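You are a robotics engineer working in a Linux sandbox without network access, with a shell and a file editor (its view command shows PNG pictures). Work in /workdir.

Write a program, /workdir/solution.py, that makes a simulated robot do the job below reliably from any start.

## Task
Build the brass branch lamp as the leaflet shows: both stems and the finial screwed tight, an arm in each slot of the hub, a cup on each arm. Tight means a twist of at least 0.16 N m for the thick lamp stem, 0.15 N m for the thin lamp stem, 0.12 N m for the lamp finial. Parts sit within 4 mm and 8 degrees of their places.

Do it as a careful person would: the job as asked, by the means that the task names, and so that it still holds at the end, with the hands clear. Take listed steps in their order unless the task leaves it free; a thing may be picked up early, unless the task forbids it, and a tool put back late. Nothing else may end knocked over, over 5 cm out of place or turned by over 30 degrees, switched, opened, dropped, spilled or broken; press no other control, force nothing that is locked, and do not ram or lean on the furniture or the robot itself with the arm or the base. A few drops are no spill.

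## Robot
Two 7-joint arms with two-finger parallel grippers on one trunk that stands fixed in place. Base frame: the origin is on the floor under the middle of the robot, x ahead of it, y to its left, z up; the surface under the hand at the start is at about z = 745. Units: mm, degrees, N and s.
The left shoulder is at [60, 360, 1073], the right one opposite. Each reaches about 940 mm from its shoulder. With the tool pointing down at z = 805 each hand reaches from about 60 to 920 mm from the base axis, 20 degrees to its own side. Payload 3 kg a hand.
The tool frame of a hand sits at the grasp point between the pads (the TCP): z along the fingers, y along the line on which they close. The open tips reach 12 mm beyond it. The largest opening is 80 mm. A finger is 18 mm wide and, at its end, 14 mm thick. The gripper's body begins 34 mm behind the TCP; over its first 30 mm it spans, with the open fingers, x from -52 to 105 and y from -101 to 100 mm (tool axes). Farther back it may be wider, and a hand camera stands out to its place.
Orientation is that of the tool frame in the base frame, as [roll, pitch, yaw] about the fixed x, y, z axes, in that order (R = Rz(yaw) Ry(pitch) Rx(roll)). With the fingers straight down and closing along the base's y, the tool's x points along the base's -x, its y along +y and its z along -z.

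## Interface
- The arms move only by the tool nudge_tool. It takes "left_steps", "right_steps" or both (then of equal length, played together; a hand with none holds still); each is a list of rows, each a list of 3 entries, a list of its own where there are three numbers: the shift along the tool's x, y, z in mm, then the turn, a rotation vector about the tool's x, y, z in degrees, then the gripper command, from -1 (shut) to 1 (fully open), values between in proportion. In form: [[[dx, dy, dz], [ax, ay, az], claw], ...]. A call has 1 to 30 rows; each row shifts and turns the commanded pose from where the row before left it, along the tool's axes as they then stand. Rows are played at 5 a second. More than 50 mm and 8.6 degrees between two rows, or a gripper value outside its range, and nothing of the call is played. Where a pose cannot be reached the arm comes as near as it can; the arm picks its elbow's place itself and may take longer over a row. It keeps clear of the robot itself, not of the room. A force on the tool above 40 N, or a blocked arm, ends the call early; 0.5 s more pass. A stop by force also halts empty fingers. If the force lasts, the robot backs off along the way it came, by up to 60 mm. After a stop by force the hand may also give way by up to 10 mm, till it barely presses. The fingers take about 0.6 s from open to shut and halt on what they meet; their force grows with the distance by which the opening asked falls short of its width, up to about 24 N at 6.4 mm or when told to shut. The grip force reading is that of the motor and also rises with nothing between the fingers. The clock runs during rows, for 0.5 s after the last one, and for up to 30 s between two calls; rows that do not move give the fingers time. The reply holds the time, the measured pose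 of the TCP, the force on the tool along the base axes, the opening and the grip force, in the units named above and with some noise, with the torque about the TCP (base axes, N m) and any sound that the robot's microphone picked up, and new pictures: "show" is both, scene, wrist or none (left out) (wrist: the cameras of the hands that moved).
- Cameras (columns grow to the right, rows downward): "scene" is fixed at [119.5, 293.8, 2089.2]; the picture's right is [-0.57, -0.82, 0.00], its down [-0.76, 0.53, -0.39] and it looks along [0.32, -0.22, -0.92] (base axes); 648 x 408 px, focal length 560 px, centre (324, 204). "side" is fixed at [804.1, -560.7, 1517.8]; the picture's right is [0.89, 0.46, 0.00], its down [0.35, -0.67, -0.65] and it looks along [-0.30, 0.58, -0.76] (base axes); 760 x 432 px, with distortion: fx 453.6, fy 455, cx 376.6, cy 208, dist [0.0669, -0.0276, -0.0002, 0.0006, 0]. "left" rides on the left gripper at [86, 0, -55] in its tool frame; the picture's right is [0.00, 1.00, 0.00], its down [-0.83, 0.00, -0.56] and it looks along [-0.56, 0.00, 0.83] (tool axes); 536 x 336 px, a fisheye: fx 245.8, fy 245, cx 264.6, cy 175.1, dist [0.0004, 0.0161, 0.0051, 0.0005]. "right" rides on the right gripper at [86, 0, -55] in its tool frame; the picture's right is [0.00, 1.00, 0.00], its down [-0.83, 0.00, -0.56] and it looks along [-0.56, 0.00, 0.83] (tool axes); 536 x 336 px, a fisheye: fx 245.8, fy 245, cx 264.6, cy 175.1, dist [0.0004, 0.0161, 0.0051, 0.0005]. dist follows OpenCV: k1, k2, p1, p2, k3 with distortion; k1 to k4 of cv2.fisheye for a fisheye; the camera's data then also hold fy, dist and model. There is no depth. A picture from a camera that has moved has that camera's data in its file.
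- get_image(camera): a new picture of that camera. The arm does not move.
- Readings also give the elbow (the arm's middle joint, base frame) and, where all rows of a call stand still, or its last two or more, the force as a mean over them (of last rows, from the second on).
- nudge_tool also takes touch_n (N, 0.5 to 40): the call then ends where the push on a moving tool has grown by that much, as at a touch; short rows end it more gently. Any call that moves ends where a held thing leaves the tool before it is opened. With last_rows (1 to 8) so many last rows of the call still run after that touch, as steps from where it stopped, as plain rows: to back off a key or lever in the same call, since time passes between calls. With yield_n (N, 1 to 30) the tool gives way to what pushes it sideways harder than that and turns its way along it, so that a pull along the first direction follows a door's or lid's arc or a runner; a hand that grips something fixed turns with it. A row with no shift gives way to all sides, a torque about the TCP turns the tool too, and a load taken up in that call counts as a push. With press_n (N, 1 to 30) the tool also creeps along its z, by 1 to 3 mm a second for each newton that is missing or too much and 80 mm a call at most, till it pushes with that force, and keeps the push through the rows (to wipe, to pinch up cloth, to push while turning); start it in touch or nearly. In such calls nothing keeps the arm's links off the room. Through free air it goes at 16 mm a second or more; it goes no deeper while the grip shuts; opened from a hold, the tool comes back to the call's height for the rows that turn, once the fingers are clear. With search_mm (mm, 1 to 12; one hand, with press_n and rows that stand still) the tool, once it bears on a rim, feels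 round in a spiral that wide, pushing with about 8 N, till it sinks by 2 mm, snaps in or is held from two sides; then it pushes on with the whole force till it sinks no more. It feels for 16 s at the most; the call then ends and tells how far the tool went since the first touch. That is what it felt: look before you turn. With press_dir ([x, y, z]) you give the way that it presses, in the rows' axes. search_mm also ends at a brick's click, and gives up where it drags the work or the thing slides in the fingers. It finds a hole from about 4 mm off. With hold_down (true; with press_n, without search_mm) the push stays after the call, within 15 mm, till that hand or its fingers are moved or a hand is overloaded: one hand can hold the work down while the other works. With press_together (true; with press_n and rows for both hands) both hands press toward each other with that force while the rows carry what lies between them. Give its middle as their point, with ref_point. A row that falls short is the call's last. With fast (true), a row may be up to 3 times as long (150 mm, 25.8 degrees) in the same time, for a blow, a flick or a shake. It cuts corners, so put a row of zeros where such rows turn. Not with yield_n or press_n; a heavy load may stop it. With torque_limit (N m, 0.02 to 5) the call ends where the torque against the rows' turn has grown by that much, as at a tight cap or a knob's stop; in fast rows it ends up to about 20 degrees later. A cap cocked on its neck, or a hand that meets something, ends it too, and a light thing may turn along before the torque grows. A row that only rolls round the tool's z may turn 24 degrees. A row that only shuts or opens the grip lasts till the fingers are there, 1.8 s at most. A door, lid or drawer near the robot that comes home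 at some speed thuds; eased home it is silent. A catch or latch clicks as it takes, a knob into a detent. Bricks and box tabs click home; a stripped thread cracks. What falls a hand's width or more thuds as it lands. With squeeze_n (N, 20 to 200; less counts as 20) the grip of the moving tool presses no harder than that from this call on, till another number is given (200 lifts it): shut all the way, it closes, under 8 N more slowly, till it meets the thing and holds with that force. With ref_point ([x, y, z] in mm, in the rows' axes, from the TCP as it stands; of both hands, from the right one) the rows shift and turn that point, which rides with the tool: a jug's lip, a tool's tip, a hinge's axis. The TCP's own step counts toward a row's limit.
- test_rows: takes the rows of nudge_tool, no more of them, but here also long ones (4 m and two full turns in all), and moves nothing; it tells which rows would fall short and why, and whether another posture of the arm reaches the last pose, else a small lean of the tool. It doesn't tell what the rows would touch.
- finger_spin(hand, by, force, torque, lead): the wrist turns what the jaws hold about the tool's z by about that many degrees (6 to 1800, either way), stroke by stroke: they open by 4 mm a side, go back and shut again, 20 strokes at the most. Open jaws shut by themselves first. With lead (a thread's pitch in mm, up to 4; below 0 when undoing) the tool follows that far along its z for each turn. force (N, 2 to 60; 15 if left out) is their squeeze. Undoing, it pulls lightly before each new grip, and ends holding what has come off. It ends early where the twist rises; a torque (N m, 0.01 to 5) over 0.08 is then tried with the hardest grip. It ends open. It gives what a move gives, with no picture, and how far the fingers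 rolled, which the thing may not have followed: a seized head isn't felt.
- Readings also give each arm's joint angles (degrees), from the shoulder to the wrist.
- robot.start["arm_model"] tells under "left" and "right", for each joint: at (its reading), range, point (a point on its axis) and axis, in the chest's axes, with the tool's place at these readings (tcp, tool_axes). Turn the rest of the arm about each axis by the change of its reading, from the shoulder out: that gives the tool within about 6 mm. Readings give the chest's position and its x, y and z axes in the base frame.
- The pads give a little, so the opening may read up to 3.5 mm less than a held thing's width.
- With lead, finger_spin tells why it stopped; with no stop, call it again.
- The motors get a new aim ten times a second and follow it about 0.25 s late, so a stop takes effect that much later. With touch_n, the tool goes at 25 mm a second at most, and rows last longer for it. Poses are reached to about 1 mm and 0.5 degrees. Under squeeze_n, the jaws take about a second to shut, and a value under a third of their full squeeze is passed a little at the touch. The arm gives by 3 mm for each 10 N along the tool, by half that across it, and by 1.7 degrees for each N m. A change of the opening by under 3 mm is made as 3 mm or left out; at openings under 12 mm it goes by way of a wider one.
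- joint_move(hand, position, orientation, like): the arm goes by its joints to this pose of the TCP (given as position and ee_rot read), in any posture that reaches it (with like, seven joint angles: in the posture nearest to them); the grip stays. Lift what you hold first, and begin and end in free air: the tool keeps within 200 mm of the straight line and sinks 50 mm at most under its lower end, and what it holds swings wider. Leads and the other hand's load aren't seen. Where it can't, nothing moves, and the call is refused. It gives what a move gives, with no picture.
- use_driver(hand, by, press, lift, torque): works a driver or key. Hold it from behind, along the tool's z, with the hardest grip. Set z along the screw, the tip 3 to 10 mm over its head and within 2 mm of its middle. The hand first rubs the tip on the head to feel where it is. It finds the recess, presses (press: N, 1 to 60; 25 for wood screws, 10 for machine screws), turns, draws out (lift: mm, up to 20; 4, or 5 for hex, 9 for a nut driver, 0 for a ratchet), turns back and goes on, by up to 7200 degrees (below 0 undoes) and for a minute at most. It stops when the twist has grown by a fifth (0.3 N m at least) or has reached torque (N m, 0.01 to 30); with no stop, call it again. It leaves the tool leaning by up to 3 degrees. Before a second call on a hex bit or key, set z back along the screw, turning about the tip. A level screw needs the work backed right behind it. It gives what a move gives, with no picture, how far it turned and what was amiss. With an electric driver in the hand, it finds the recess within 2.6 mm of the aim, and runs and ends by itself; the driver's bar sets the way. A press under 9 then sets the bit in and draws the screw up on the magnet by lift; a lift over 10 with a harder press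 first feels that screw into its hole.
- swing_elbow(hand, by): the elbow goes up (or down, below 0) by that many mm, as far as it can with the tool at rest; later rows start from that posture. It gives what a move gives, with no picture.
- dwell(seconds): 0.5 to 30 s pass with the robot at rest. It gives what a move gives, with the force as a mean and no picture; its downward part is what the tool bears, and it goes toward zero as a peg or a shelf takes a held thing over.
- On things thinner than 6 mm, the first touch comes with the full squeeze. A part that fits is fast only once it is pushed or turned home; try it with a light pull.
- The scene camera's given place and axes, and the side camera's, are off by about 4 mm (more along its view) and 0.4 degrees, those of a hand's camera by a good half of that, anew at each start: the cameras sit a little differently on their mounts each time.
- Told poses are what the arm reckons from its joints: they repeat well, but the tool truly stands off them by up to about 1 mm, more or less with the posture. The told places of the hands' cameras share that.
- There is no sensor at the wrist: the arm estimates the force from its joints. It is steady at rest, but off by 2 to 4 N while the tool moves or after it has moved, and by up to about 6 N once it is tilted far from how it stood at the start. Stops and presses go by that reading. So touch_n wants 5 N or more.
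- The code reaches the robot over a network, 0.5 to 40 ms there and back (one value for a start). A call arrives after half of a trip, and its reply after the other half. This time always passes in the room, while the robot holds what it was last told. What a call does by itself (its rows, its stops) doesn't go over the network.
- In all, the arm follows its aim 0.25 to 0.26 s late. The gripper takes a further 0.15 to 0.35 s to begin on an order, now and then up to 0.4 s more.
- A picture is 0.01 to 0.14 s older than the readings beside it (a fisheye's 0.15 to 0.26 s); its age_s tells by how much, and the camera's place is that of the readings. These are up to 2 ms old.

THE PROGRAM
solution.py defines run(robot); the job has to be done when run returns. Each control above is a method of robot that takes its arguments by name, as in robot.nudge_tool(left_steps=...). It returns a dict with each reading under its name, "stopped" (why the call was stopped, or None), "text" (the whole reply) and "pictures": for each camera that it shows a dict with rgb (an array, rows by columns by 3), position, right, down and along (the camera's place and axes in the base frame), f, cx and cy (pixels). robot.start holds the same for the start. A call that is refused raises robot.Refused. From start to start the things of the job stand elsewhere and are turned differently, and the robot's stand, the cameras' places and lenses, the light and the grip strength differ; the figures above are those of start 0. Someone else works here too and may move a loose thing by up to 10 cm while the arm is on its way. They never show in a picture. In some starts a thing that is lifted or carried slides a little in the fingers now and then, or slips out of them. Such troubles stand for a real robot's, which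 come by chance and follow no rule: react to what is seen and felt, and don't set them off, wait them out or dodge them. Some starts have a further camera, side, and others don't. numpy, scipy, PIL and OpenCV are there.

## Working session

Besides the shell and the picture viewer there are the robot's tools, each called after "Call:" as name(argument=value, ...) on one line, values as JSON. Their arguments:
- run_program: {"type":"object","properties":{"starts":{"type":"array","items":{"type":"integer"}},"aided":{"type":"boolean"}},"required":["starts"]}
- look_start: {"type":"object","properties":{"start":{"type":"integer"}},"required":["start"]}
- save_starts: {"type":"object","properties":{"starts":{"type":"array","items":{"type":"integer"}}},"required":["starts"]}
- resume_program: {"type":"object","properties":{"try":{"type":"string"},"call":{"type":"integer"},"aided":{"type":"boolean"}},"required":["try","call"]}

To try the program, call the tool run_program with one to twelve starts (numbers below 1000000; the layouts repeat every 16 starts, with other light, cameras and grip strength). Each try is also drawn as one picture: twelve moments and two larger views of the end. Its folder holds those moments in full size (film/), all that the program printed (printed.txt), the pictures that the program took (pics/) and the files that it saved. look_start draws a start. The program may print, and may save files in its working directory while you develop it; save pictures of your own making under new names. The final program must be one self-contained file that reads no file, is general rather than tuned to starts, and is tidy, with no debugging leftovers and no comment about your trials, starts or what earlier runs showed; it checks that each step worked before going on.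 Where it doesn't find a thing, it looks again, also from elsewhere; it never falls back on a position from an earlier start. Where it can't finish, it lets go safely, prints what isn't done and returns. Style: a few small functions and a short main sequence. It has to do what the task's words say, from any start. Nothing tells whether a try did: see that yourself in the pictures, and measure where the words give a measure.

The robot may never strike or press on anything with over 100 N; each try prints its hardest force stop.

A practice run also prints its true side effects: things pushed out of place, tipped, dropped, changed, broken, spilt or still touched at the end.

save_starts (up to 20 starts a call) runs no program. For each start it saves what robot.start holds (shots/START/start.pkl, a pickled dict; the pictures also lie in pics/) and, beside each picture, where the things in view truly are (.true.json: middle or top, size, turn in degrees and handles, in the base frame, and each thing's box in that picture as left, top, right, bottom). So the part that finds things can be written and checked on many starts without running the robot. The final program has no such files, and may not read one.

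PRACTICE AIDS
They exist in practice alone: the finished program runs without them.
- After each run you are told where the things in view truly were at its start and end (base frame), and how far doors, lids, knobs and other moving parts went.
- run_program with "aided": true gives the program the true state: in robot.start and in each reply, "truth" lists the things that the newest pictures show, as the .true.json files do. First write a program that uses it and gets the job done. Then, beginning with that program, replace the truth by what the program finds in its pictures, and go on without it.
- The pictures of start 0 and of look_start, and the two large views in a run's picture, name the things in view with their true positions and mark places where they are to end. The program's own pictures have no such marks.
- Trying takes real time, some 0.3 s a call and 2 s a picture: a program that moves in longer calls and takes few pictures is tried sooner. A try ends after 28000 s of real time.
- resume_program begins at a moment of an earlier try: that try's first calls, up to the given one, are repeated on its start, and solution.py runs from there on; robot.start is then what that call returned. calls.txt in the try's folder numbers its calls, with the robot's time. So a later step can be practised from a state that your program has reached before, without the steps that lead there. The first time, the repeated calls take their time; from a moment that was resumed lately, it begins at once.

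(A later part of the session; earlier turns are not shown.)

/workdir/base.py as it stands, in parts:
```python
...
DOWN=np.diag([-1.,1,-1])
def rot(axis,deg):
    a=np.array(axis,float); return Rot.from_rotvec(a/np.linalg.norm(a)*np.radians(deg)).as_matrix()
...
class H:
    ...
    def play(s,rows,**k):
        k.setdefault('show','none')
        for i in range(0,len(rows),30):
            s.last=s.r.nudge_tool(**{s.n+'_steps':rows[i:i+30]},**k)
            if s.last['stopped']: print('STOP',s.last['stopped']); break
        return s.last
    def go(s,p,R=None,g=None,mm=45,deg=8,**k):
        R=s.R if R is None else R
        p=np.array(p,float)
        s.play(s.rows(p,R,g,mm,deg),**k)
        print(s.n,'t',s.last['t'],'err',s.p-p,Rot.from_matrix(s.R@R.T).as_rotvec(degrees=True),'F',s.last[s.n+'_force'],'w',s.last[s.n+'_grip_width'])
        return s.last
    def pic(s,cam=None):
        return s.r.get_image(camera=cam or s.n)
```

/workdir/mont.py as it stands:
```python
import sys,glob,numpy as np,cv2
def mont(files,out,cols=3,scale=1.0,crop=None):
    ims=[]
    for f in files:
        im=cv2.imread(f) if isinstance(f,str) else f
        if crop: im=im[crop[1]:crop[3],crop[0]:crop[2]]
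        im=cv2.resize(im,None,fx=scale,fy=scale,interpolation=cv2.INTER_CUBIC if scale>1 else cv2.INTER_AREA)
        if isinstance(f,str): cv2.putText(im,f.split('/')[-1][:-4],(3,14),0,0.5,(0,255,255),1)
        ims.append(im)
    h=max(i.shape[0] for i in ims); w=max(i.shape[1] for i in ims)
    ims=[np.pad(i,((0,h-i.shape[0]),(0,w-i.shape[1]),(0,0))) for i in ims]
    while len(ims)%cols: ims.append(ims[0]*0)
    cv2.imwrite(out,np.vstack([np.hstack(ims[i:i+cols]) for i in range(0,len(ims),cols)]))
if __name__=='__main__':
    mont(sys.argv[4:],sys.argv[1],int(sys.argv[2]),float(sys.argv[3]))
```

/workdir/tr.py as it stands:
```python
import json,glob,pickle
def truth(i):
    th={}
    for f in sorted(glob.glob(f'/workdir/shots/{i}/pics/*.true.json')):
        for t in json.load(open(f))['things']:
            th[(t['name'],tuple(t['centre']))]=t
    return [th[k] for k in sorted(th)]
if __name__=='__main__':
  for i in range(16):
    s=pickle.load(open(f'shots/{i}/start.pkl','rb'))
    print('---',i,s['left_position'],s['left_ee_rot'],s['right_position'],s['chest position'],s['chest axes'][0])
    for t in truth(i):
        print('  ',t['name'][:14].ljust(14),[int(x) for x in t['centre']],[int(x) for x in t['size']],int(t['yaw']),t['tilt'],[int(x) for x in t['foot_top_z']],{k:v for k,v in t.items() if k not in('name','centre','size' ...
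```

View /workdir/v/a.png

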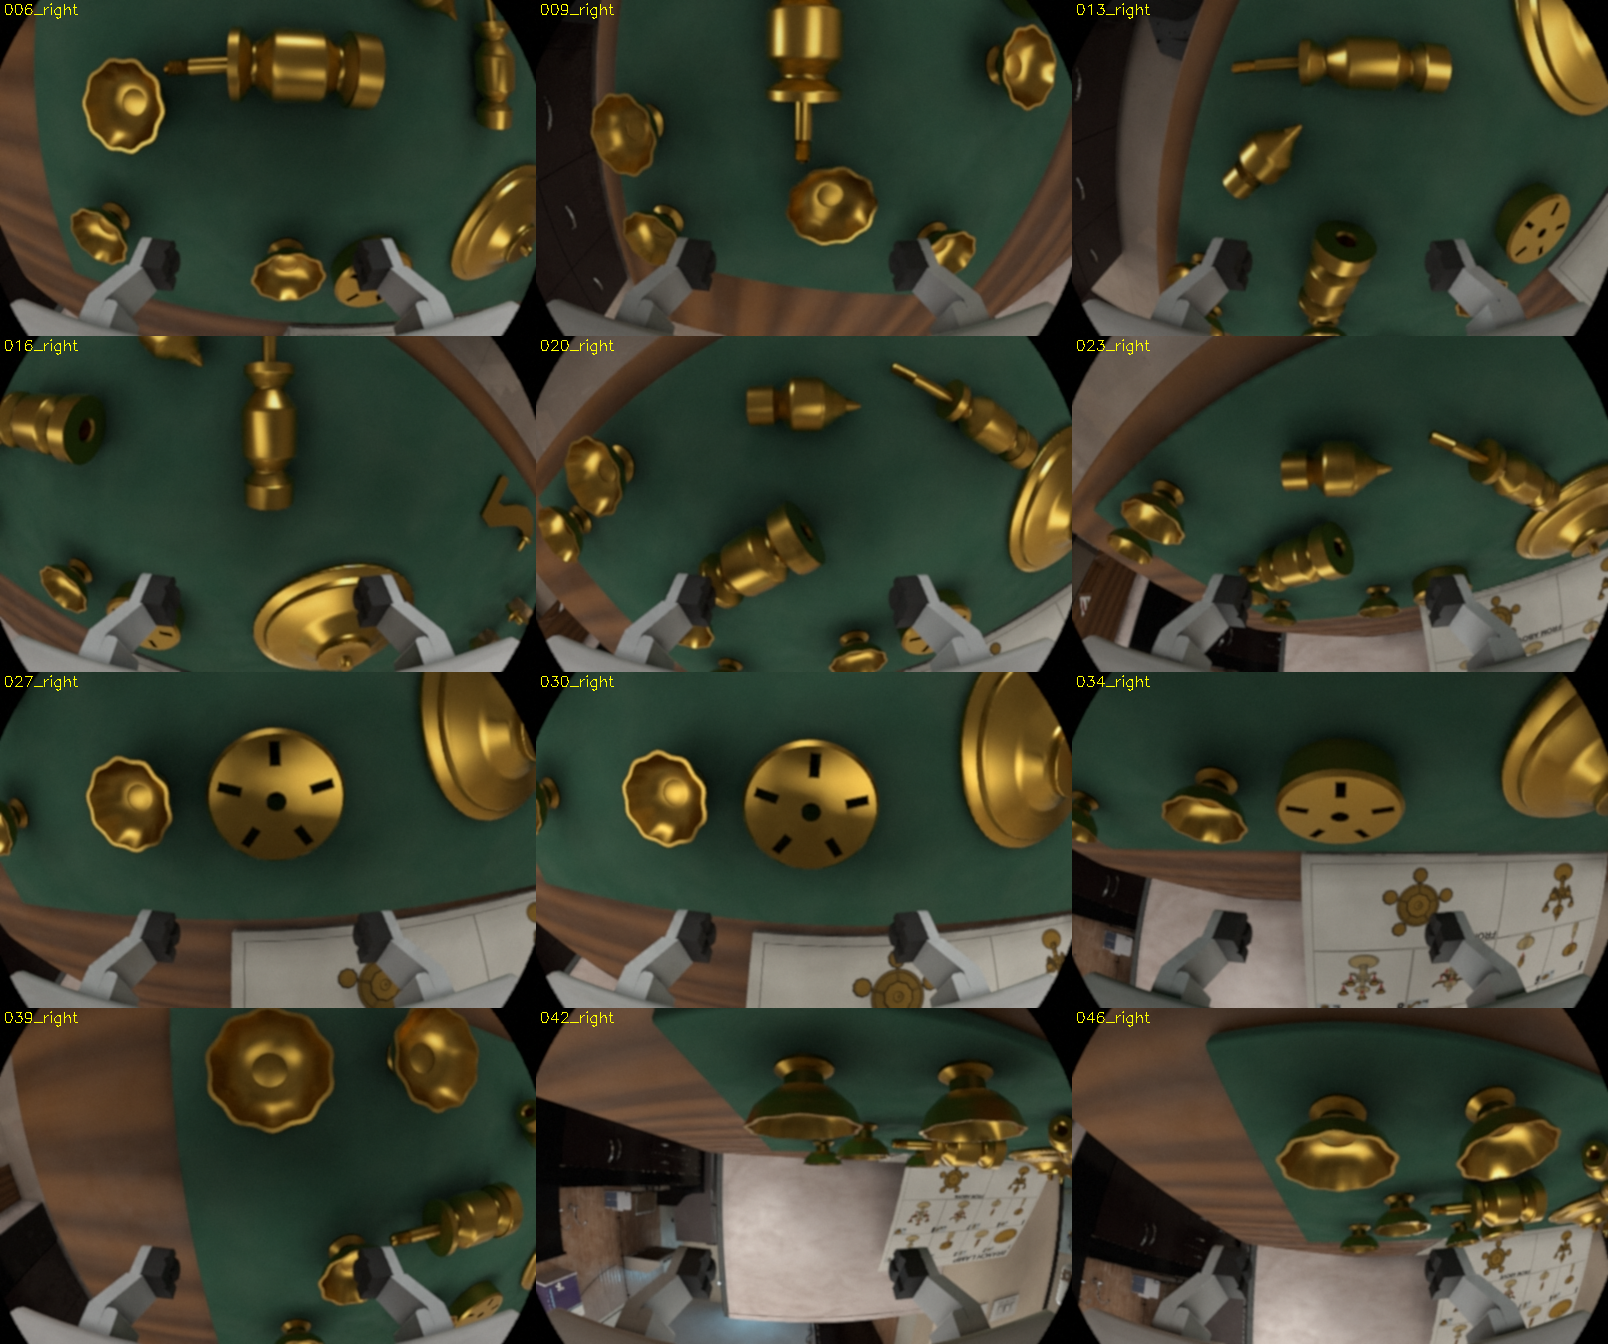

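View /workdir/v/b.png

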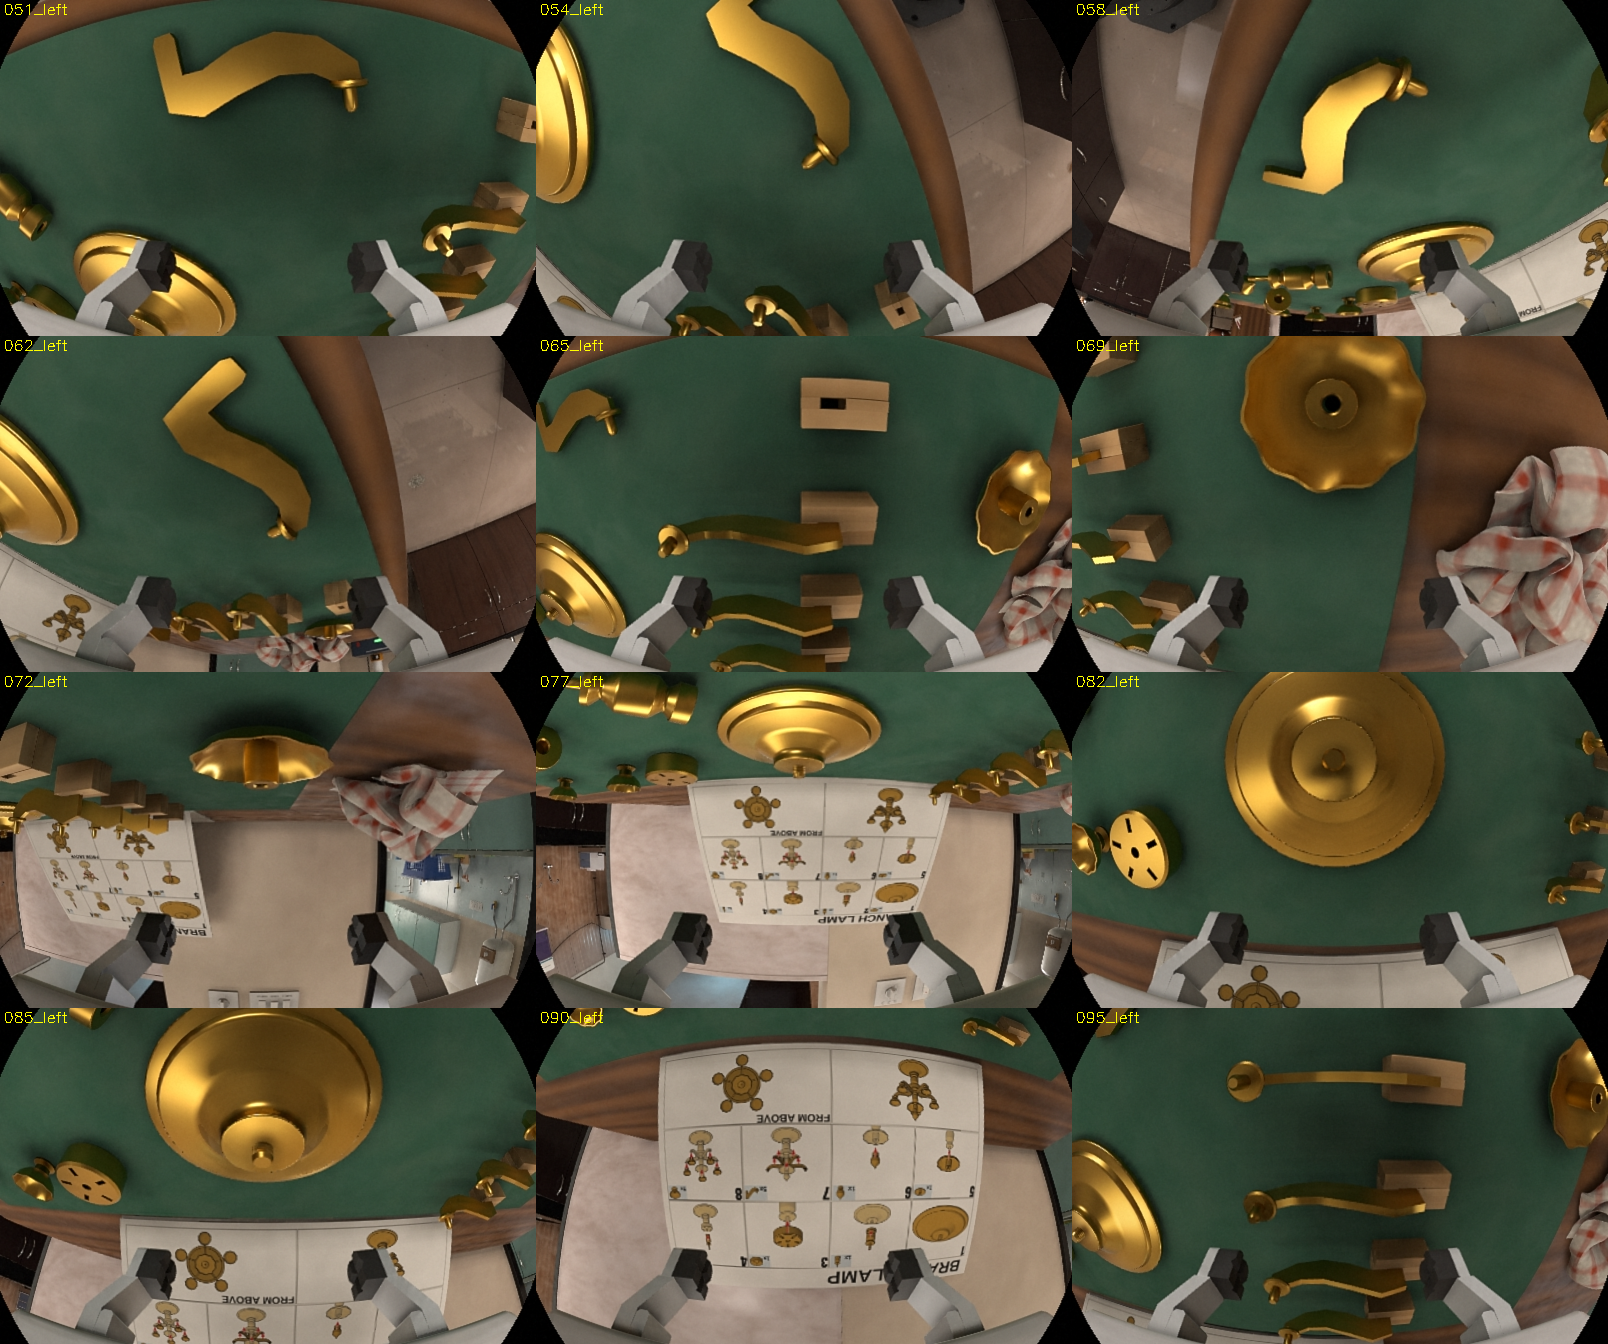

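```bash
cd /workdir; cat > cam.py <<'E'
import json,numpy as np,cv2
def load(f):
    d=json.load(open(f+'.json')); d={k:(np.array(v) if isinstance(v,list) else v) for k,v in d.items()}
    d['rgb']=cv2.imread(f+'.png')[:,:,::-1].copy(); return d
def project(c,P):
    Q=(P-c['position'])@np.array([c['right'],c['down'],c['along']]).T
    r=np.hypot(Q[...,0],Q[...,1])+1e-9; th=np.arctan2(r,Q[...,2]); t2=th*th; k=c['dist']
    d=th*(1+t2*(k[0]+t2*(k[1]+t2*(k[2]+t2*k[3]))))/r
    return np.stack([c['cx']+c['f']*Q[...,0]*d,c['cy']+c['fy']*Q[...,1]*d],-1)
def ortho(c,o,u,v,w,h,s=8,grid=True):
    a,b=np.meshgrid(np.arange(-w*s,w*s)/s,np.arange(-h*s,h*s)/s)
    P=np.array(o)+a[...,None]*np.array(u)-b[...,None]*np.array(v)
    uv=project(c,P).astype(np.float32)
    im=cv2.remap(c['rgb'][:,:,::-1],uv[...,0],uv[...,1],cv2.INTER_CUBIC)
    im=(255*(im/255.)**0.65).astype(np.uint8)
    if grid:
        g=im.copy()
        for x in range(-w//5*5,w,5):
            cv2.line(g,((x+w)*s,0),((x+w)*s,2*h*s),(255,255,255),1)
        for y in range(-h//5*5,h,5):
            cv2.line(g,(0,(h-y)*s),(2*w*s,(h-y)*s),(255,255,255),1)
        im=cv2.addWeighted(im,.75,g,.25,0)
        for x in range(-w//10*10,w,10): cv2.putText(im,str(x),((x+w)*s+1,12),0,.4,(255,255,0))
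        for y in range(-h//10*10,h,10): cv2.putText(im,str(y),(1,(h-y)*s-1),0,.4,(255,255,0))
    return im
def dirv(a): return np.array([np.cos(np.radians(a)),np.sin(np.radians(a)),0])
E
python3 -c "
from cam import *; from mont import mont
P='runs/003_start0/pics/'
ims=[ortho(load(P+'006_right'),[624,-163,770],dirv(11-90),dirv(11),55,22,12),
ortho(load(P+'013_right'),[571,-40,765],dirv(-154-90),dirv(-154),55,16,12),
ortho(load(P+'013_right'),[571,-40,765],dirv(-154),dirv(-64),55,16,12),
ortho(load(P+'020_right'),[559,-95,765],dirv(66),dirv(156),55,16,12),
ortho(load(P+'051_left'),[541,164,759],dirv(100),dirv(10),55,28,12)]
del ims[1]
cv2.imwrite('v/a.png',np.vstack(ims))
"
```

```text
(no output)
```

View /workdir/v/a.png

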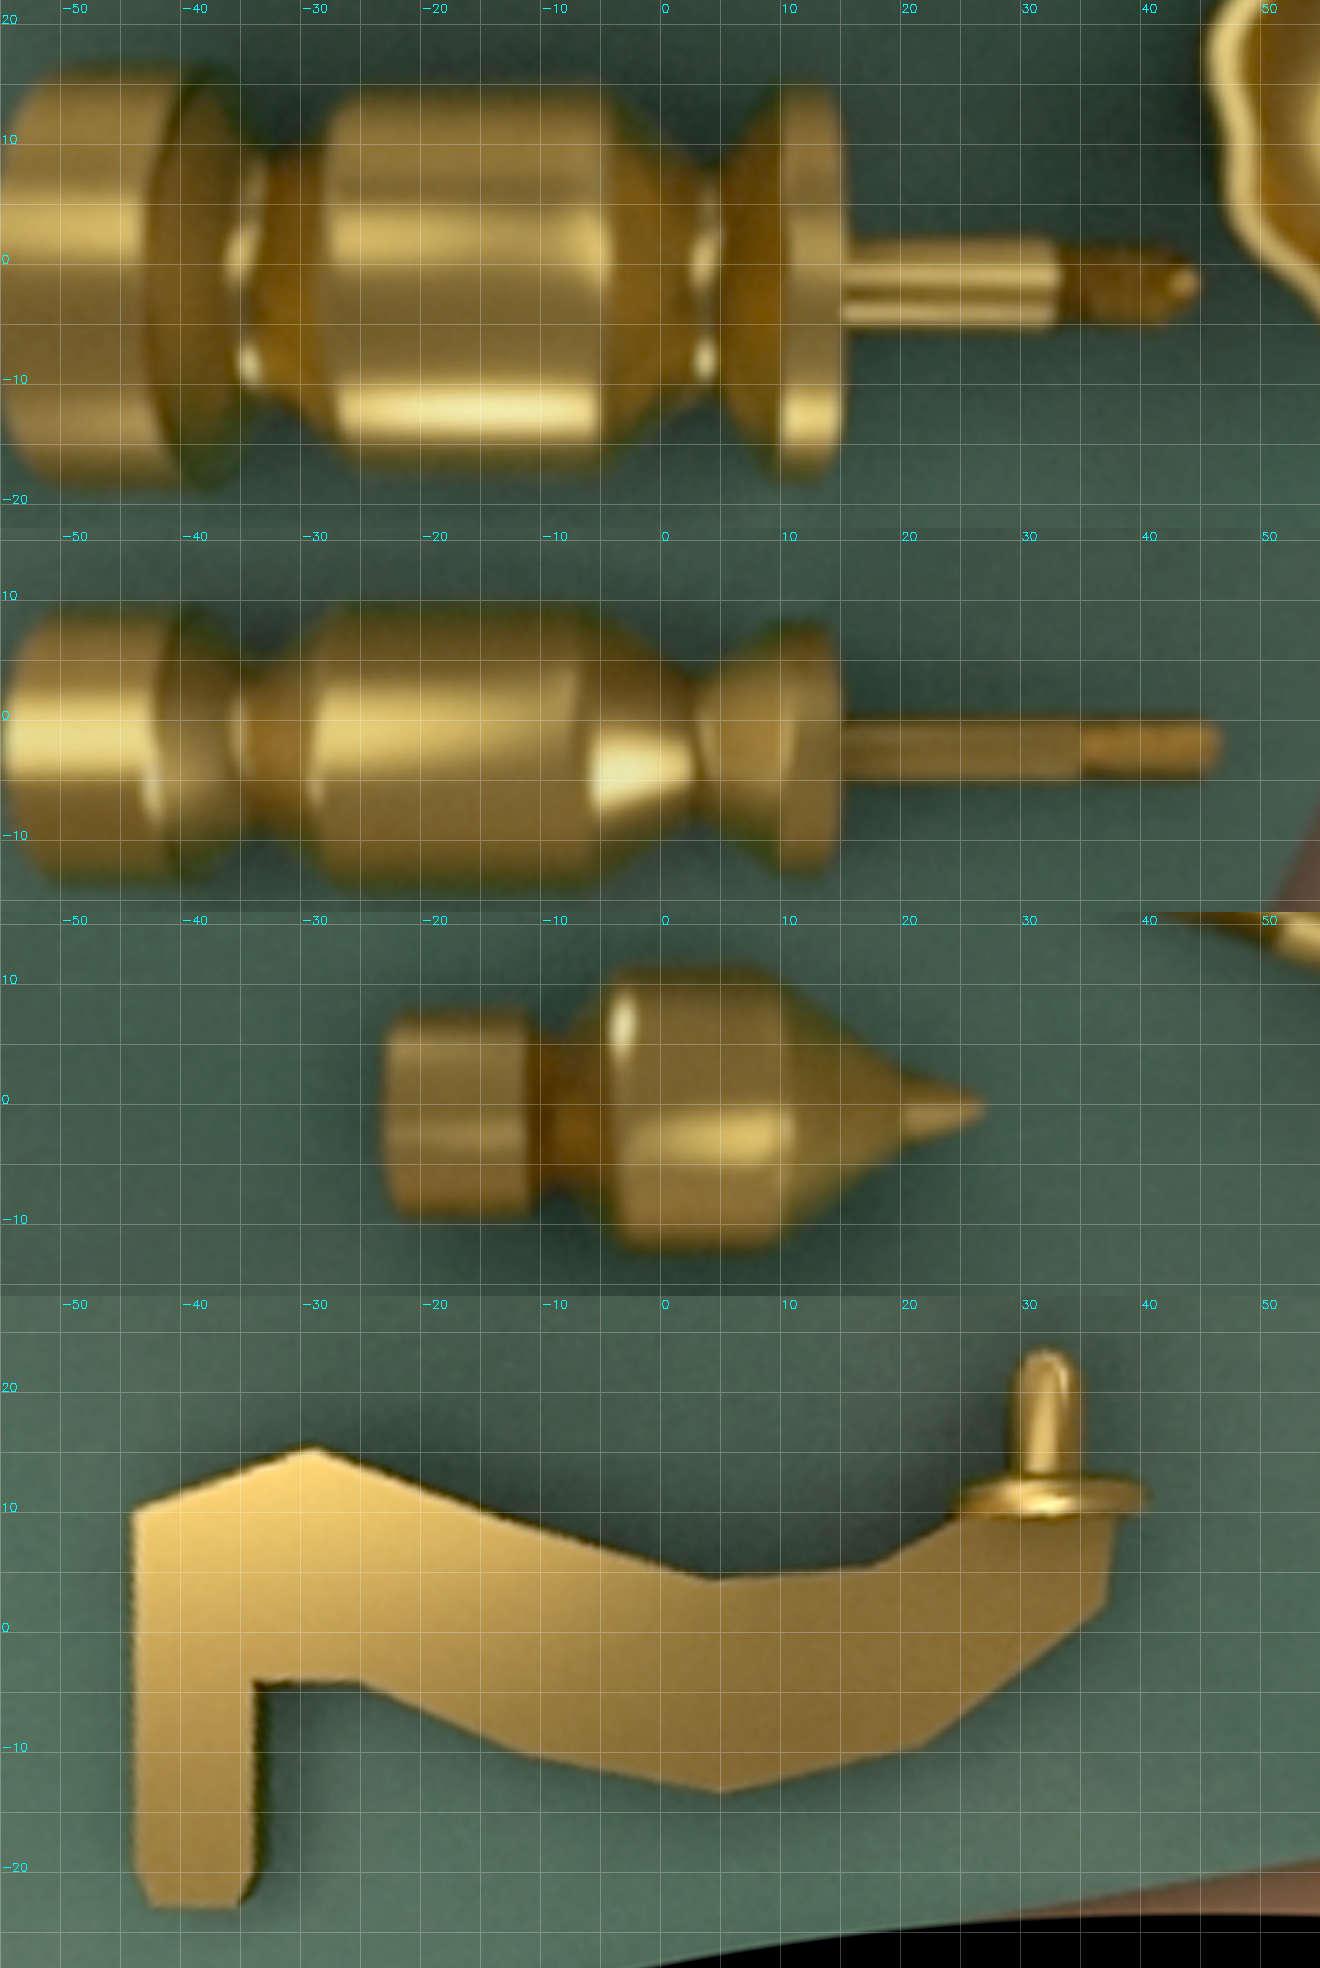

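```bash
cd /workdir; python3 -c "
from cam import *; from mont import mont
import pickle
ims=[]
fs=['runs/003_start0/pics/'+x for x in ['034_right','046_right','065_left']]+['runs/002_start11/pics/'+x for x in ['042_left','007_right']]+['shots/%d/pics/000_left'%i for i in (3,7,13,15)]
for f in fs:
    im=cv2.GaussianBlur(load(f)['rgb'].astype(np.float32),(0,0),0.7)
    R,G,B=im.transpose(2,0,1)
    x=(B+2)/(G+2)
    ims.append(cv2.applyColorMap(np.clip(x*255,0,255).astype(np.uint8),cv2.COLORMAP_TURBO))
mont(ims,'v/a.png',3,1)
im=load(fs[0])['rgb']
print(im[60:110:2,268])
im=load(fs[3])['rgb']
print(im[70:100:2,275])
"
```

```text
[[ 13  25  17]
 [ 13  23  16]
 [ 13  21  14]
 [ 14  17   6]
 [ 21  22   4]
 [ 21  23   4]
 [ 23  24   3]
 [ 23  25   4]
 [ 25  27   4]
 [ 25  26   5]
 [ 24  27   4]
 [ 26  27   5]
 [ 24  27   3]
 [ 25  27   4]
 [ 26  28   5]
 [ 26  27   5]
 [ 25  28   6]
 [ 27  28   4]
 [ 41  35   7]
 [ 62  47  15]
 [ 71  52  17]
 [ 76  55  16]
 [100  74  26]
 [132  99  40]
 [126  96  39]]
[[69 49 34]
 [60 41 29]
 [55 37 25]
 [54 38 26]
 [51 35 21]
 [63 45 22]
 [69 52 18]
 [70 52 17]
 [69 51 15]
 [69 50 16]
 [66 49 14]
 [66 49 15]
 [66 48 14]
 [67 49 16]
 [64 47 14]]
```

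View /workdir/v/a.png

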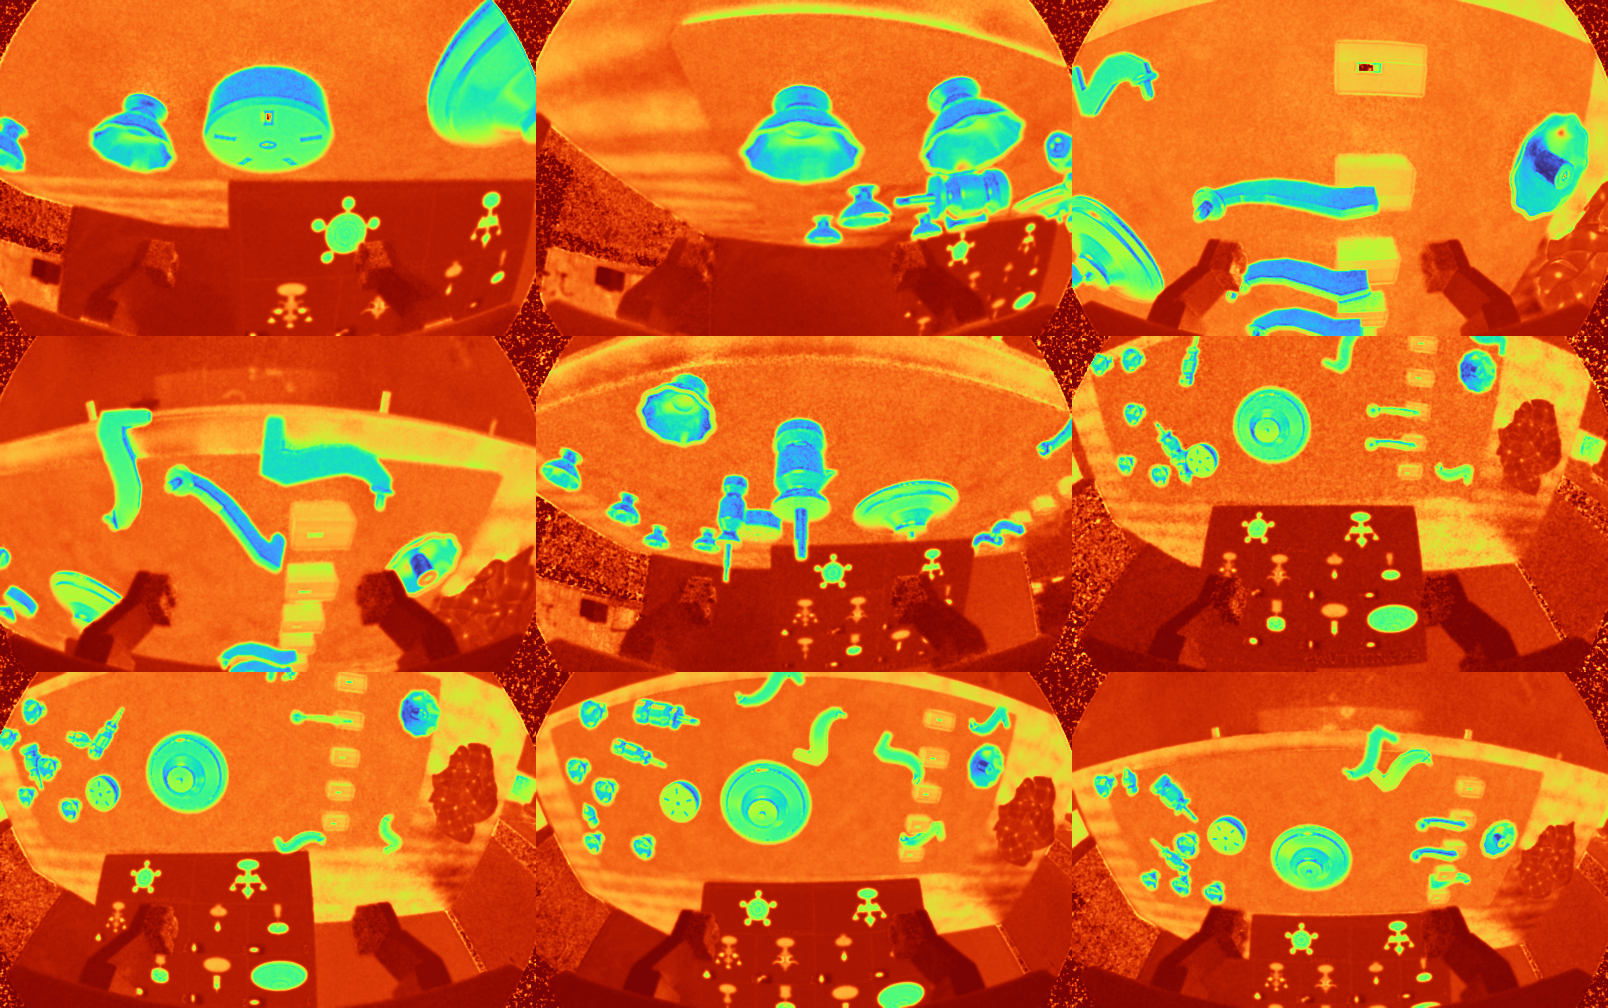

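```bash
cd /workdir
cat > exp.py <<'E'
def run(robot):
    L=H(robot,'left'); R=H(robot,'right')
    L.go([560,330,1000],DOWN)
    R.go([560,-160,1000],DOWN)
    def rd(h,tag): print(tag,h.last['t'],h.p,h.last[h.n+'_ee_rot'],h.last[h.n+'_force'],h.last[h.n+'_wrist_torque'])
    for i in range(3):
        R.play([[[0,0,0],[0,0,0],1]]); rd(R,'zero')
    for i in range(3):
        R.last=robot.dwell(seconds=0.5); rd(R,'dwell')
    for d in [0.3]*6+[-0.3]*6+[1,1,-1,-1]:
        R.play([[[0,d,0],[0,0,0],1]]); rd(R,'y%+.1f'%d)
    for d in [0.3]*4+[-0.3]*4:
        R.play([[[d,0,0],[0,0,0],1]]); rd(R,'x%+.1f'%d)
    for i in range(3):
        R.last=robot.dwell(seconds=0.5); rd(R,'dwell')
    print(R.last['text'])
    # view right hand from left camera
    R.go([560,-100,950],rot(Z,90)@DOWN)
    Rm=rot(Z,-90)@DOWN@rot(Y,-56)
    L.go(np.array([560,200,1020])-Rm@[86,0,-55],Rm); L.pic()
    R.go([560,-100,950],DOWN); L.pic()
    R.go([560,-100,950],rot(Z,-60)@DOWN); L.pic()
    R.go([560,-100,950],DOWN)
    R.go([560,-360,1000],DOWN)
    # probe the left hand's back on the foot's stud (start 14: 591,79)
    L.go([560,200,1000],DOWN)
    Rm=rot(Z,-60)@DOWN@rot(Y,-90)
    for side in (1,):
      L.go([560,150,950],Rm,g=-1)
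      for (y,z) in [(0,-20),(0,-30),(0,-38),(0,-45),(0,-60),(0,-75),(0,-90),(0,-110),(50,-50),(-50,-50)]:
        p=np.array([591,79,930])-Rm@[0,y,z]
        L.go(p,Rm)
        L.go(p-[0,0,125],Rm,touch_n=6,mm=5); print('probe',y,z,L.p[2]-794, L.last[L.n+'_wrist_torque'])
        if z==-45: robot.get_image(camera='side')
        L.go(p,Rm)
E
sed -i 's/Rm=rot(Z,-60)@DOWN@rot(Y,-90)/Rm=rot(Z,-30)@rot(Z,180)@DOWN@rot(Y,90)/' exp.py
sed -i 's/L.go(\[560,150,950\],Rm,g=-1)/L.last=robot.joint_move(hand="left",position=[560,150,950],orientation=Rot.from_matrix(Rm).as_euler("xyz",degrees=True).tolist()); print(L.last["text"]); L.go([560,150,950],Rm,g=-1)/' exp.py
python3 - <<'E'
exec(open('/workdir/base.py').read())
print(rot(Z,-30)@rot(Z,180)@DOWN@rot(Y,90)); print(DOWN@rot(Y,-90))
E
cat base.py exp.py > solution.py
```

```text
[[ 0.   -0.5   0.87]
 [-0.   -0.87 -0.5 ]
 [ 1.    0.   -0.  ]]
[[-0.  0.  1.]
 [ 0.  1.  0.]
 [-1.  0. -0.]]
```

Call:
run_program(starts=[14])

```text
start 14: the program ran to its end; ended at 123 s after 78 calls; force stops 0; side effects: none; picture: runs/004_start14/film.png
truly, at the start (base frame, mm): slotted lamp hub middle [663.0, -46.0, 764.0], turned -65.0 degrees; lamp arm middle [420.0, 213.0, 767.0], turned 97.0 degrees; lamp arm middle [417.0, 132.0, 757.0], turned -57.0 degrees; lamp arm middle [518.0, 279.0, 758.0], turned 9.0 degrees; lamp arm middle [616.0, 277.0, 776.0], turned -90.0 degrees; lamp arm middle [671.0, 277.0, 776.0], turned -90.0 degrees; wick cup middle [440.0, -201.0, 766.0], turned -179.0 degrees; wick cup middle [574.0, -178.0, 766.0], turned 53.0 degrees; wick cup middle [659.0, -179.0, 766.0], turned 45.0 degrees; wick cup middle [475.0, -290.0, 766.0], turned 127.0 degrees; wick cup middle [581.0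, -271.0, 766.0], turned -90.0 degrees; top dish middle [527.0, 398.0, 765.0], turned -27.0 degrees; thick lamp stem middle [516.0, -38.0, 770.0], turned -121.0 degrees; thin lamp stem middle [593.0, -110.0, 765.0], turned 38.0 degrees; lamp finial middle [664.0, -270.0, 765.0], turned 172.0 degrees; lamp foot middle [591.0, 79.0, 773.0], turned -90.0 degrees
truly, at the end (base frame, mm): slotted lamp hub middle [663.0, -46.0, 764.0], turned -65.0 degrees; lamp arm middle [420.0, 213.0, 767.0], turned 97.0 degrees; lamp arm middle [417.0, 132.0, 757.0], turned -57.0 degrees; lamp arm middle [518.0, 279.0, 758.0], turned 9.0 degrees; lamp arm middle [616.0, 277.0, 776.0], turned -90.0 degrees; lamp arm middle [671.0, 277.0, 776.0], turned -90.0 degrees; wick cup middle [440.0, -201.0, 766.0], turned -179.0 degrees; wick cup middle [574.0, -178.0, 766.0], turned 53.0 degrees; wick cup middle [659.0, -179.0, 766.0], turned 45.0 degrees; wick cup middle [475.0, -290.0, 766.0], turned 127.0 degrees; wick cup middle [581.0, -271.0, 766.0], turned -90.0 degrees; top dish middle [527.0, 398.0, 765.0], turned -27.0 degrees; thick lamp stem middle [516.0, -38.0, 770.0], turned -121.0 degrees; thin lamp stem middle [594.0, -112.0, 765.0], turned -49.0 degrees; lamp finial middle [664.0, -268.0, 765.0], turned 96.0 degrees; lamp foot middle [591.0, 79.0, 773.0], turned -90.0 degrees
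 line, as far along as the tool got
left t 84.7 err [ 0.04  0.1  40.8 ] [ 0.08  0.05 -0.1 ] F [-0.6, 3.7, -2.0] w 0.0
probe 0 -60 51.799999999999955 [-0.18, -0.29, -0.5]
left t 85.6 err [-0.26 -0.2   0.5 ] [0.1  0.03 0.  ] F [-1.3, 3.2, -5.1] w 0.0
left t 86.3 err [ 0.45  0.6  -0.8 ] [-0. -0. -0.] F [-1.5, 4.2, -3.6] w 0.0
STOP stopped in row 19 (left hand): the force on the tool changed by as much as was asked; the commanded pose now lies on the row's line, as far along as the tool got
left t 90.6 err [ 0.85 -0.1  41.1 ] [-0.  -0.  -0.1] F [-0.2, 3.0, -2.5] w 0.0
probe 0 -75 52.10000000000002 [-0.12, -0.23, -0.54]
left t 92.2 err [-0.85 -0.3  -1.2 ] [-0.  -0.  -0.1] F [-1.2, 3.3, -3.5] w 0.0
left t 93.7 err [-0.04  0.8   1.  ] [-0.  -0.   0.5] F [-0.2, 4.3, -3.8] w 0.0
STOP stopped in row 22 (left hand): the force on the tool changed by as much as was asked; the commanded pose now lies on the row's line, as far along as the tool got
left t 98.5 err [ 0.56  0.2  31.7 ] [-0.   0.  -0.1] F [-0.7, 3.4, -1.4] w 0.0
probe 0 -90 42.700000000000045 [-0.05, -0.26, -0.35]
left t 99.6 err [-0.14  0.    0.1 ] [0. 0. 0.] F [-0.1, 2.3, -3.1] w 0.0
left t 100.3 err [-0.16  0.9   0.4 ] [ 0.01 -0.1  -0.  ] F [-1.1, 4.7, -2.9] w 0.0
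STOP stopped in row 21 (left hand): the force on the tool changed by as much as was asked; the commanded pose now lies on the row's line, as far along as the tool got
left t 105.1 err [ 0.74 -0.4  32.1 ] [-0. -0.  0.] F [-1.0, 2.7, -3.6] w 0.0
probe 0 -110 43.10000000000002 [0.0, -0.39, -0.32]
left t 106.4 err [-1.16  0.8   0.6 ] [-0.  -0.  -0.1] F [-0.8, 4.2, -4.0] w 0.0
left t 108.0 err [ 0.2 -0.8 -0.4] [-0.  -0.   0.1] F [-1.0, 3.7, -3.8] w 0.0
STOP stopped in row 23 (left hand): the force on the tool changed by as much as was asked; the commanded pose now lies on the row's line, as far along as the tool got
left t 113.2 err [ 0.1 -1.5 16.5] [-0.  -0.   0.2] F [-0.7, 4.2, -0.5] w 0.0
probe 50 -50 27.5 [0.06, -0.11, -0.54]
left t 115.0 err [0.9 1.7 0.3] [-0.  -0.   0.1] F [-0.5, 3.8, -3.0] w 0.0
left t 116.3 err [-0.5 -0.5 -0.1] [ 0.  -0.  -0.2] F [-1.3, 2.8, -4.0] w 0.0
STOP stopped in row 23 (left hand): the force on the tool changed by as much as was asked; the commanded pose now lies on the row's line, as far along as the tool got
left t 121.5 err [-0.5  0.3 16.9] [-0.  -0.   0.2] F [-0.7, 2.9, -2.7] w 0.0
probe -50 -50 27.899999999999977 [-0.09, -0.13, -0.3]
left t 122.6 err [-0.9 -0.9  0.3] [-0.04  0.2  -0.2 ] F [-0.4, 3.7, -3.6] w 0.0
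```

```bash
cd /workdir; grep -v -e '^left t' -e STOP runs/004_start14/printed.txt | cut -c1-130; python3 mont.py v/a.png 2 1.3 $(ls runs/004_start14/pics/*.png | grep -v 000_)
```

```text
right t 3.2 err [ 0.3 -0.7  0.3] [ 0. -0. -0.] F [0.2, 0.0, 0.1] w 80.0
zero 4.6 [ 559.8 -159.4 1000.1] [180.0, 0.0, 180.0] [0.4, -0.9, 1.0] [0.17, 0.01, -0.11]
zero 5.3 [ 559.9 -159.5 1000.1] [180.0, 0.0, 180.0] [0.4, -0.8, 1.0] [0.15, 0.01, -0.12]
zero 6.0 [ 559.9 -159.5 1000.2] [180.0, 0.0, 180.0] [0.6, -0.7, 1.2] [0.14, 0.02, -0.11]
dwell 7.0 [ 559.9 -159.5 1000.2] [180.0, 0.0, 180.0] [0.4, -1.0, 1.1] [0.18, 0.01, -0.12]
dwell 8.1 [ 559.9 -159.5 1000.2] [180.0, 0.0, 180.0] [0.6, -0.7, 1.2] [0.14, 0.03, -0.11]
dwell 9.1 [ 559.9 -159.5 1000.2] [180.0, 0.0, 180.0] [0.5, -0.8, 1.2] [0.15, 0.02, -0.11]
y+0.3 9.8 [ 559.9 -159.5 1000.2] [180.0, 0.0, 180.0] [0.5, -0.7, 1.0] [0.14, 0.01, -0.12]
y+0.3 10.4 [ 559.7 -158.9 1000.2] [180.0, 0.0, 180.0] [0.7, -0.5, 0.9] [0.19, 0.06, -0.09]
y+0.3 11.2 [ 559.7 -158.9 1000.2] [180.0, 0.0, 180.0] [0.6, -0.4, 0.8] [0.18, 0.05, -0.1]
y+0.3 11.9 [ 559.7 -158.9 1000.2] [180.0, 0.0, 180.0] [0.7, -0.5, 0.7] [0.19, 0.06, -0.09]
y+0.3 12.6 [ 559.7 -158.9 1000.2] [180.0, 0.0, 180.0] [0.7, -0.5, 0.8] [0.2, 0.05, -0.09]
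y+0.3 13.3 [ 559.8 -157.6 1000.3] [180.0, 0.0, 180.0] [0.4, -1.6, 1.5] [0.35, 0.03, -0.12]
y-0.3 14.0 [ 559.8 -157.7 1000.3] [180.0, 0.0, 180.0] [0.4, -1.4, 1.4] [0.33, 0.04, -0.12]
y-0.3 14.7 [ 559.9 -158.8 1000.3] [180.0, 0.0, 180.0] [0.5, -1.3, 1.0] [0.25, 0.04, -0.08]
y-0.3 15.4 [ 559.9 -158.8 1000.3] [180.0, 0.0, 180.0] [0.5, -1.4, 0.9] [0.25, 0.04, -0.08]
y-0.3 16.1 [ 559.9 -158.8 1000.3] [180.0, 0.0, 180.0] [0.6, -1.2, 1.0] [0.24, 0.05, -0.08]
y-0.3 16.8 [ 560.1 -159.7 1000.2] [180.0, 0.0, 180.0] [0.9, -0.6, 0.1] [0.17, 0.11, -0.05]
y-0.3 17.5 [ 560.  -159.7 1000.2] [180.0, 0.0, 180.0] [1.0, -0.7, 0.3] [0.18, 0.12, -0.06]
y+1.0 18.2 [ 559.8 -158.8 1000.3] [180.0, 0.0, 180.0] [1.2, -0.6, 0.3] [0.1, 0.21, -0.09]
y+1.0 18.9 [ 559.8 -157.4  999.9] [180.0, 0.0, 180.0] [1.1, 0.2, -0.3] [0.15, 0.17, -0.2]
y-1.0 19.6 [ 559.7 -158.8 1000.1] [180.0, 0.0, 180.0] [0.7, 0.0, 0.3] [0.21, 0.19, -0.09]
y-1.0 20.3 [ 559.8 -159.7 1000. ] [180.0, 0.0, 180.0] [0.3, 0.0, -0.3] [0.17, 0.07, -0.11]
x+0.3 21.0 [ 559.8 -159.7 1000. ] [180.0, 0.0, 180.0] [0.2, -0.1, -0.3] [0.18, 0.05, -0.12]
x+0.3 21.7 [ 559.8 -159.7 1000. ] [180.0, 0.0, 180.0] [0.4, -0.1, -0.3] [0.18, 0.07, -0.12]
x+0.3 22.4 [ 558.8 -159.8 1000.3] [180.0, 0.0, 180.0] [-0.6, 0.1, -0.3] [0.14, 0.01, -0.07]
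x+0.3 23.1 [ 558.8 -159.8 1000.2] [180.0, 0.0, 180.0] [-0.6, 0.1, 0.0] [0.14, 0.02, -0.06]
x-0.3 23.8 [ 558.8 -159.8 1000.2] [180.0, 0.0, 180.0] [-0.8, 0.1, -0.2] [0.14, 0.01, -0.06]
x-0.3 24.5 [ 558.8 -159.8 1000.2] [180.0, 0.0, 180.0] [-0.7, -0.1, -0.1] [0.17, 0.0, -0.06]
x-0.3 25.2 [ 560.  -159.8  999.9] [180.0, 0.0, 180.0] [-0.5, -0.3, 0.0] [0.09, -0.03, -0.09]
x-0.3 25.9 [ 560.  -159.8 1000.1] [180.0, 0.0, 180.0] [-0.5, -0.4, 0.1] [0.11, -0.03, -0.1]
dwell 26.9 [ 560.  -159.8 1000.1] [180.0, 0.0, 180.0] [-0.6, -0.3, 0.1] [0.1, -0.03, -0.09]
dwell 27.9 [ 560.  -159.8 1000.1] [180.0, 0.0, 180.0] [-0.3, -0.3, 0.0] [0.1, -0.02, -0.08]
dwell 28.9 [ 560.  -159.8 1000.1] [180.0, 0.0, 180.0] [-0.4, -0.5, 0.1] [0.12, -0.03, -0.08]
t: 28.9
left_position: [559.4, 330.2, 999.8]
left_ee_rot: [180.0, 0.0, 180.0]
left_force: [0.0, 0.6, 1.4]
left_mean force: [-0.01, 0.61, 1.38]
left_wrist_torque: [-0.02, -0.19, -0.11]
left_grip_width: 80.0
left_grasp_force: 0.1
left_joint angles: [0.9, -2.9, 2.5, 133.3, 0.2, 49.7, 3.2]
left_elbow: [125.9, 355.0, 1392.9]
right_position: [560.0, -159.8, 1000.1]
right_ee_rot: [180.0, 0.0, 180.0]
right_force: [-0.4, -0.5, 0.1]
right_mean force: [-0.42, -0.41, 0.02]
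right_wrist_torque: [0.12, -0.03, -0.08]
right_grip_width: 80.0
right_grasp_force: 0.0
right_joint angles: [13.4, 3.2, 8.5, 125.7, -0.6, 51.1, 22.3]
right_elbow: [154.2, -325.0, 1384.0]
chest position: [0.2, 0.0, 1073.1]
chest axes: [[1.0, 0.0, 0.0], [0.0, 1.0, 0.0], [0.0, 0.0, 1.0]]
right t 31.9 err [-0.1  0.4  0.2] [ 0.  -0.1  0.1] F [-0.3, -1.5, 0.2] w 80.0
right t 37.9 err [ 0.3 -0.1 -0.2] [-0.  -0.1 -0.3] F [1.3, -0.9, 0.4] w 80.0
right t 40.0 err [ 0.1  0.2 -0.1] [0.12 0.19 0.1 ] F [1.9, 0.0, 1.2] w 80.0
right t 42.1 err [ 0.3 -0.6  0.2] [-0.2  0.2  0.4] F [0.9, 0.3, 0.4] w 80.0
right t 44.6 err [-1.3  1.7 -0.4] [-0.1  0.  -0.2] F [0.1, 0.6, 0.0] w 80.0
<frozen runpy>:88: UserWarning: Gimbal lock detected. Setting third angle to zero since it is not possible to uniquely determine a
t: 52.2
left_position: [559.9, 150.1, 949.5]
left_ee_rot: [147.3, -89.9, 2.5]
left_force: [-1.1, 1.5, -4.1]
left_wrist_torque: [-0.35, -0.62, -0.36]
left_grip_width: 80.0
left_grasp_force: 0.0
left_joint angles: [-49.8, 23.1, 64.2, 150.3, 161.8, 65.3, -13.7]
left_elbow: [217.9, 432.2, 1350.0]
right_position: [558.7, -358.4, 999.4]
right_ee_rot: [-179.9, 0.0, 179.8]
right_force: [-0.2, 0.1, -0.3]
right_wrist_torque: [0.01, -0.1, 0.08]
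right_grip_width: 80.0
right_grasp_force: 0.1
right_joint angles: [4.6, -3.1, -4.4, 133.6, -0.4, 49.6, 0.7]
right_elbow: [125.1, -361.0, 1393.1]
chest position: [0.2, 0.0, 1073.1]
chest axes: [[1.0, 0.0, 0.0], [0.0, 1.0, 0.0], [0.0, 0.0, 1.0]]
probe 0 -20 35.39999999999998 [-0.09, -0.18, -0.46]
probe 0 -30 42.700000000000045 [0.11, -0.16, -0.61]
probe 0 -38 43.0 [-0.11, -0.12, -0.45]
probe 0 -45 51.89999999999998 [-0.1, -0.2, -0.44]
probe 0 -60 51.799999999999955 [-0.18, -0.29, -0.5]
probe 0 -75 52.10000000000002 [-0.12, -0.23, -0.54]
probe 0 -90 42.700000000000045 [-0.05, -0.26, -0.35]
probe 0 -110 43.10000000000002 [0.0, -0.39, -0.32]
probe 50 -50 27.5 [0.06, -0.11, -0.54]
probe -50 -50 27.899999999999977 [-0.09, -0.13, -0.3]
```

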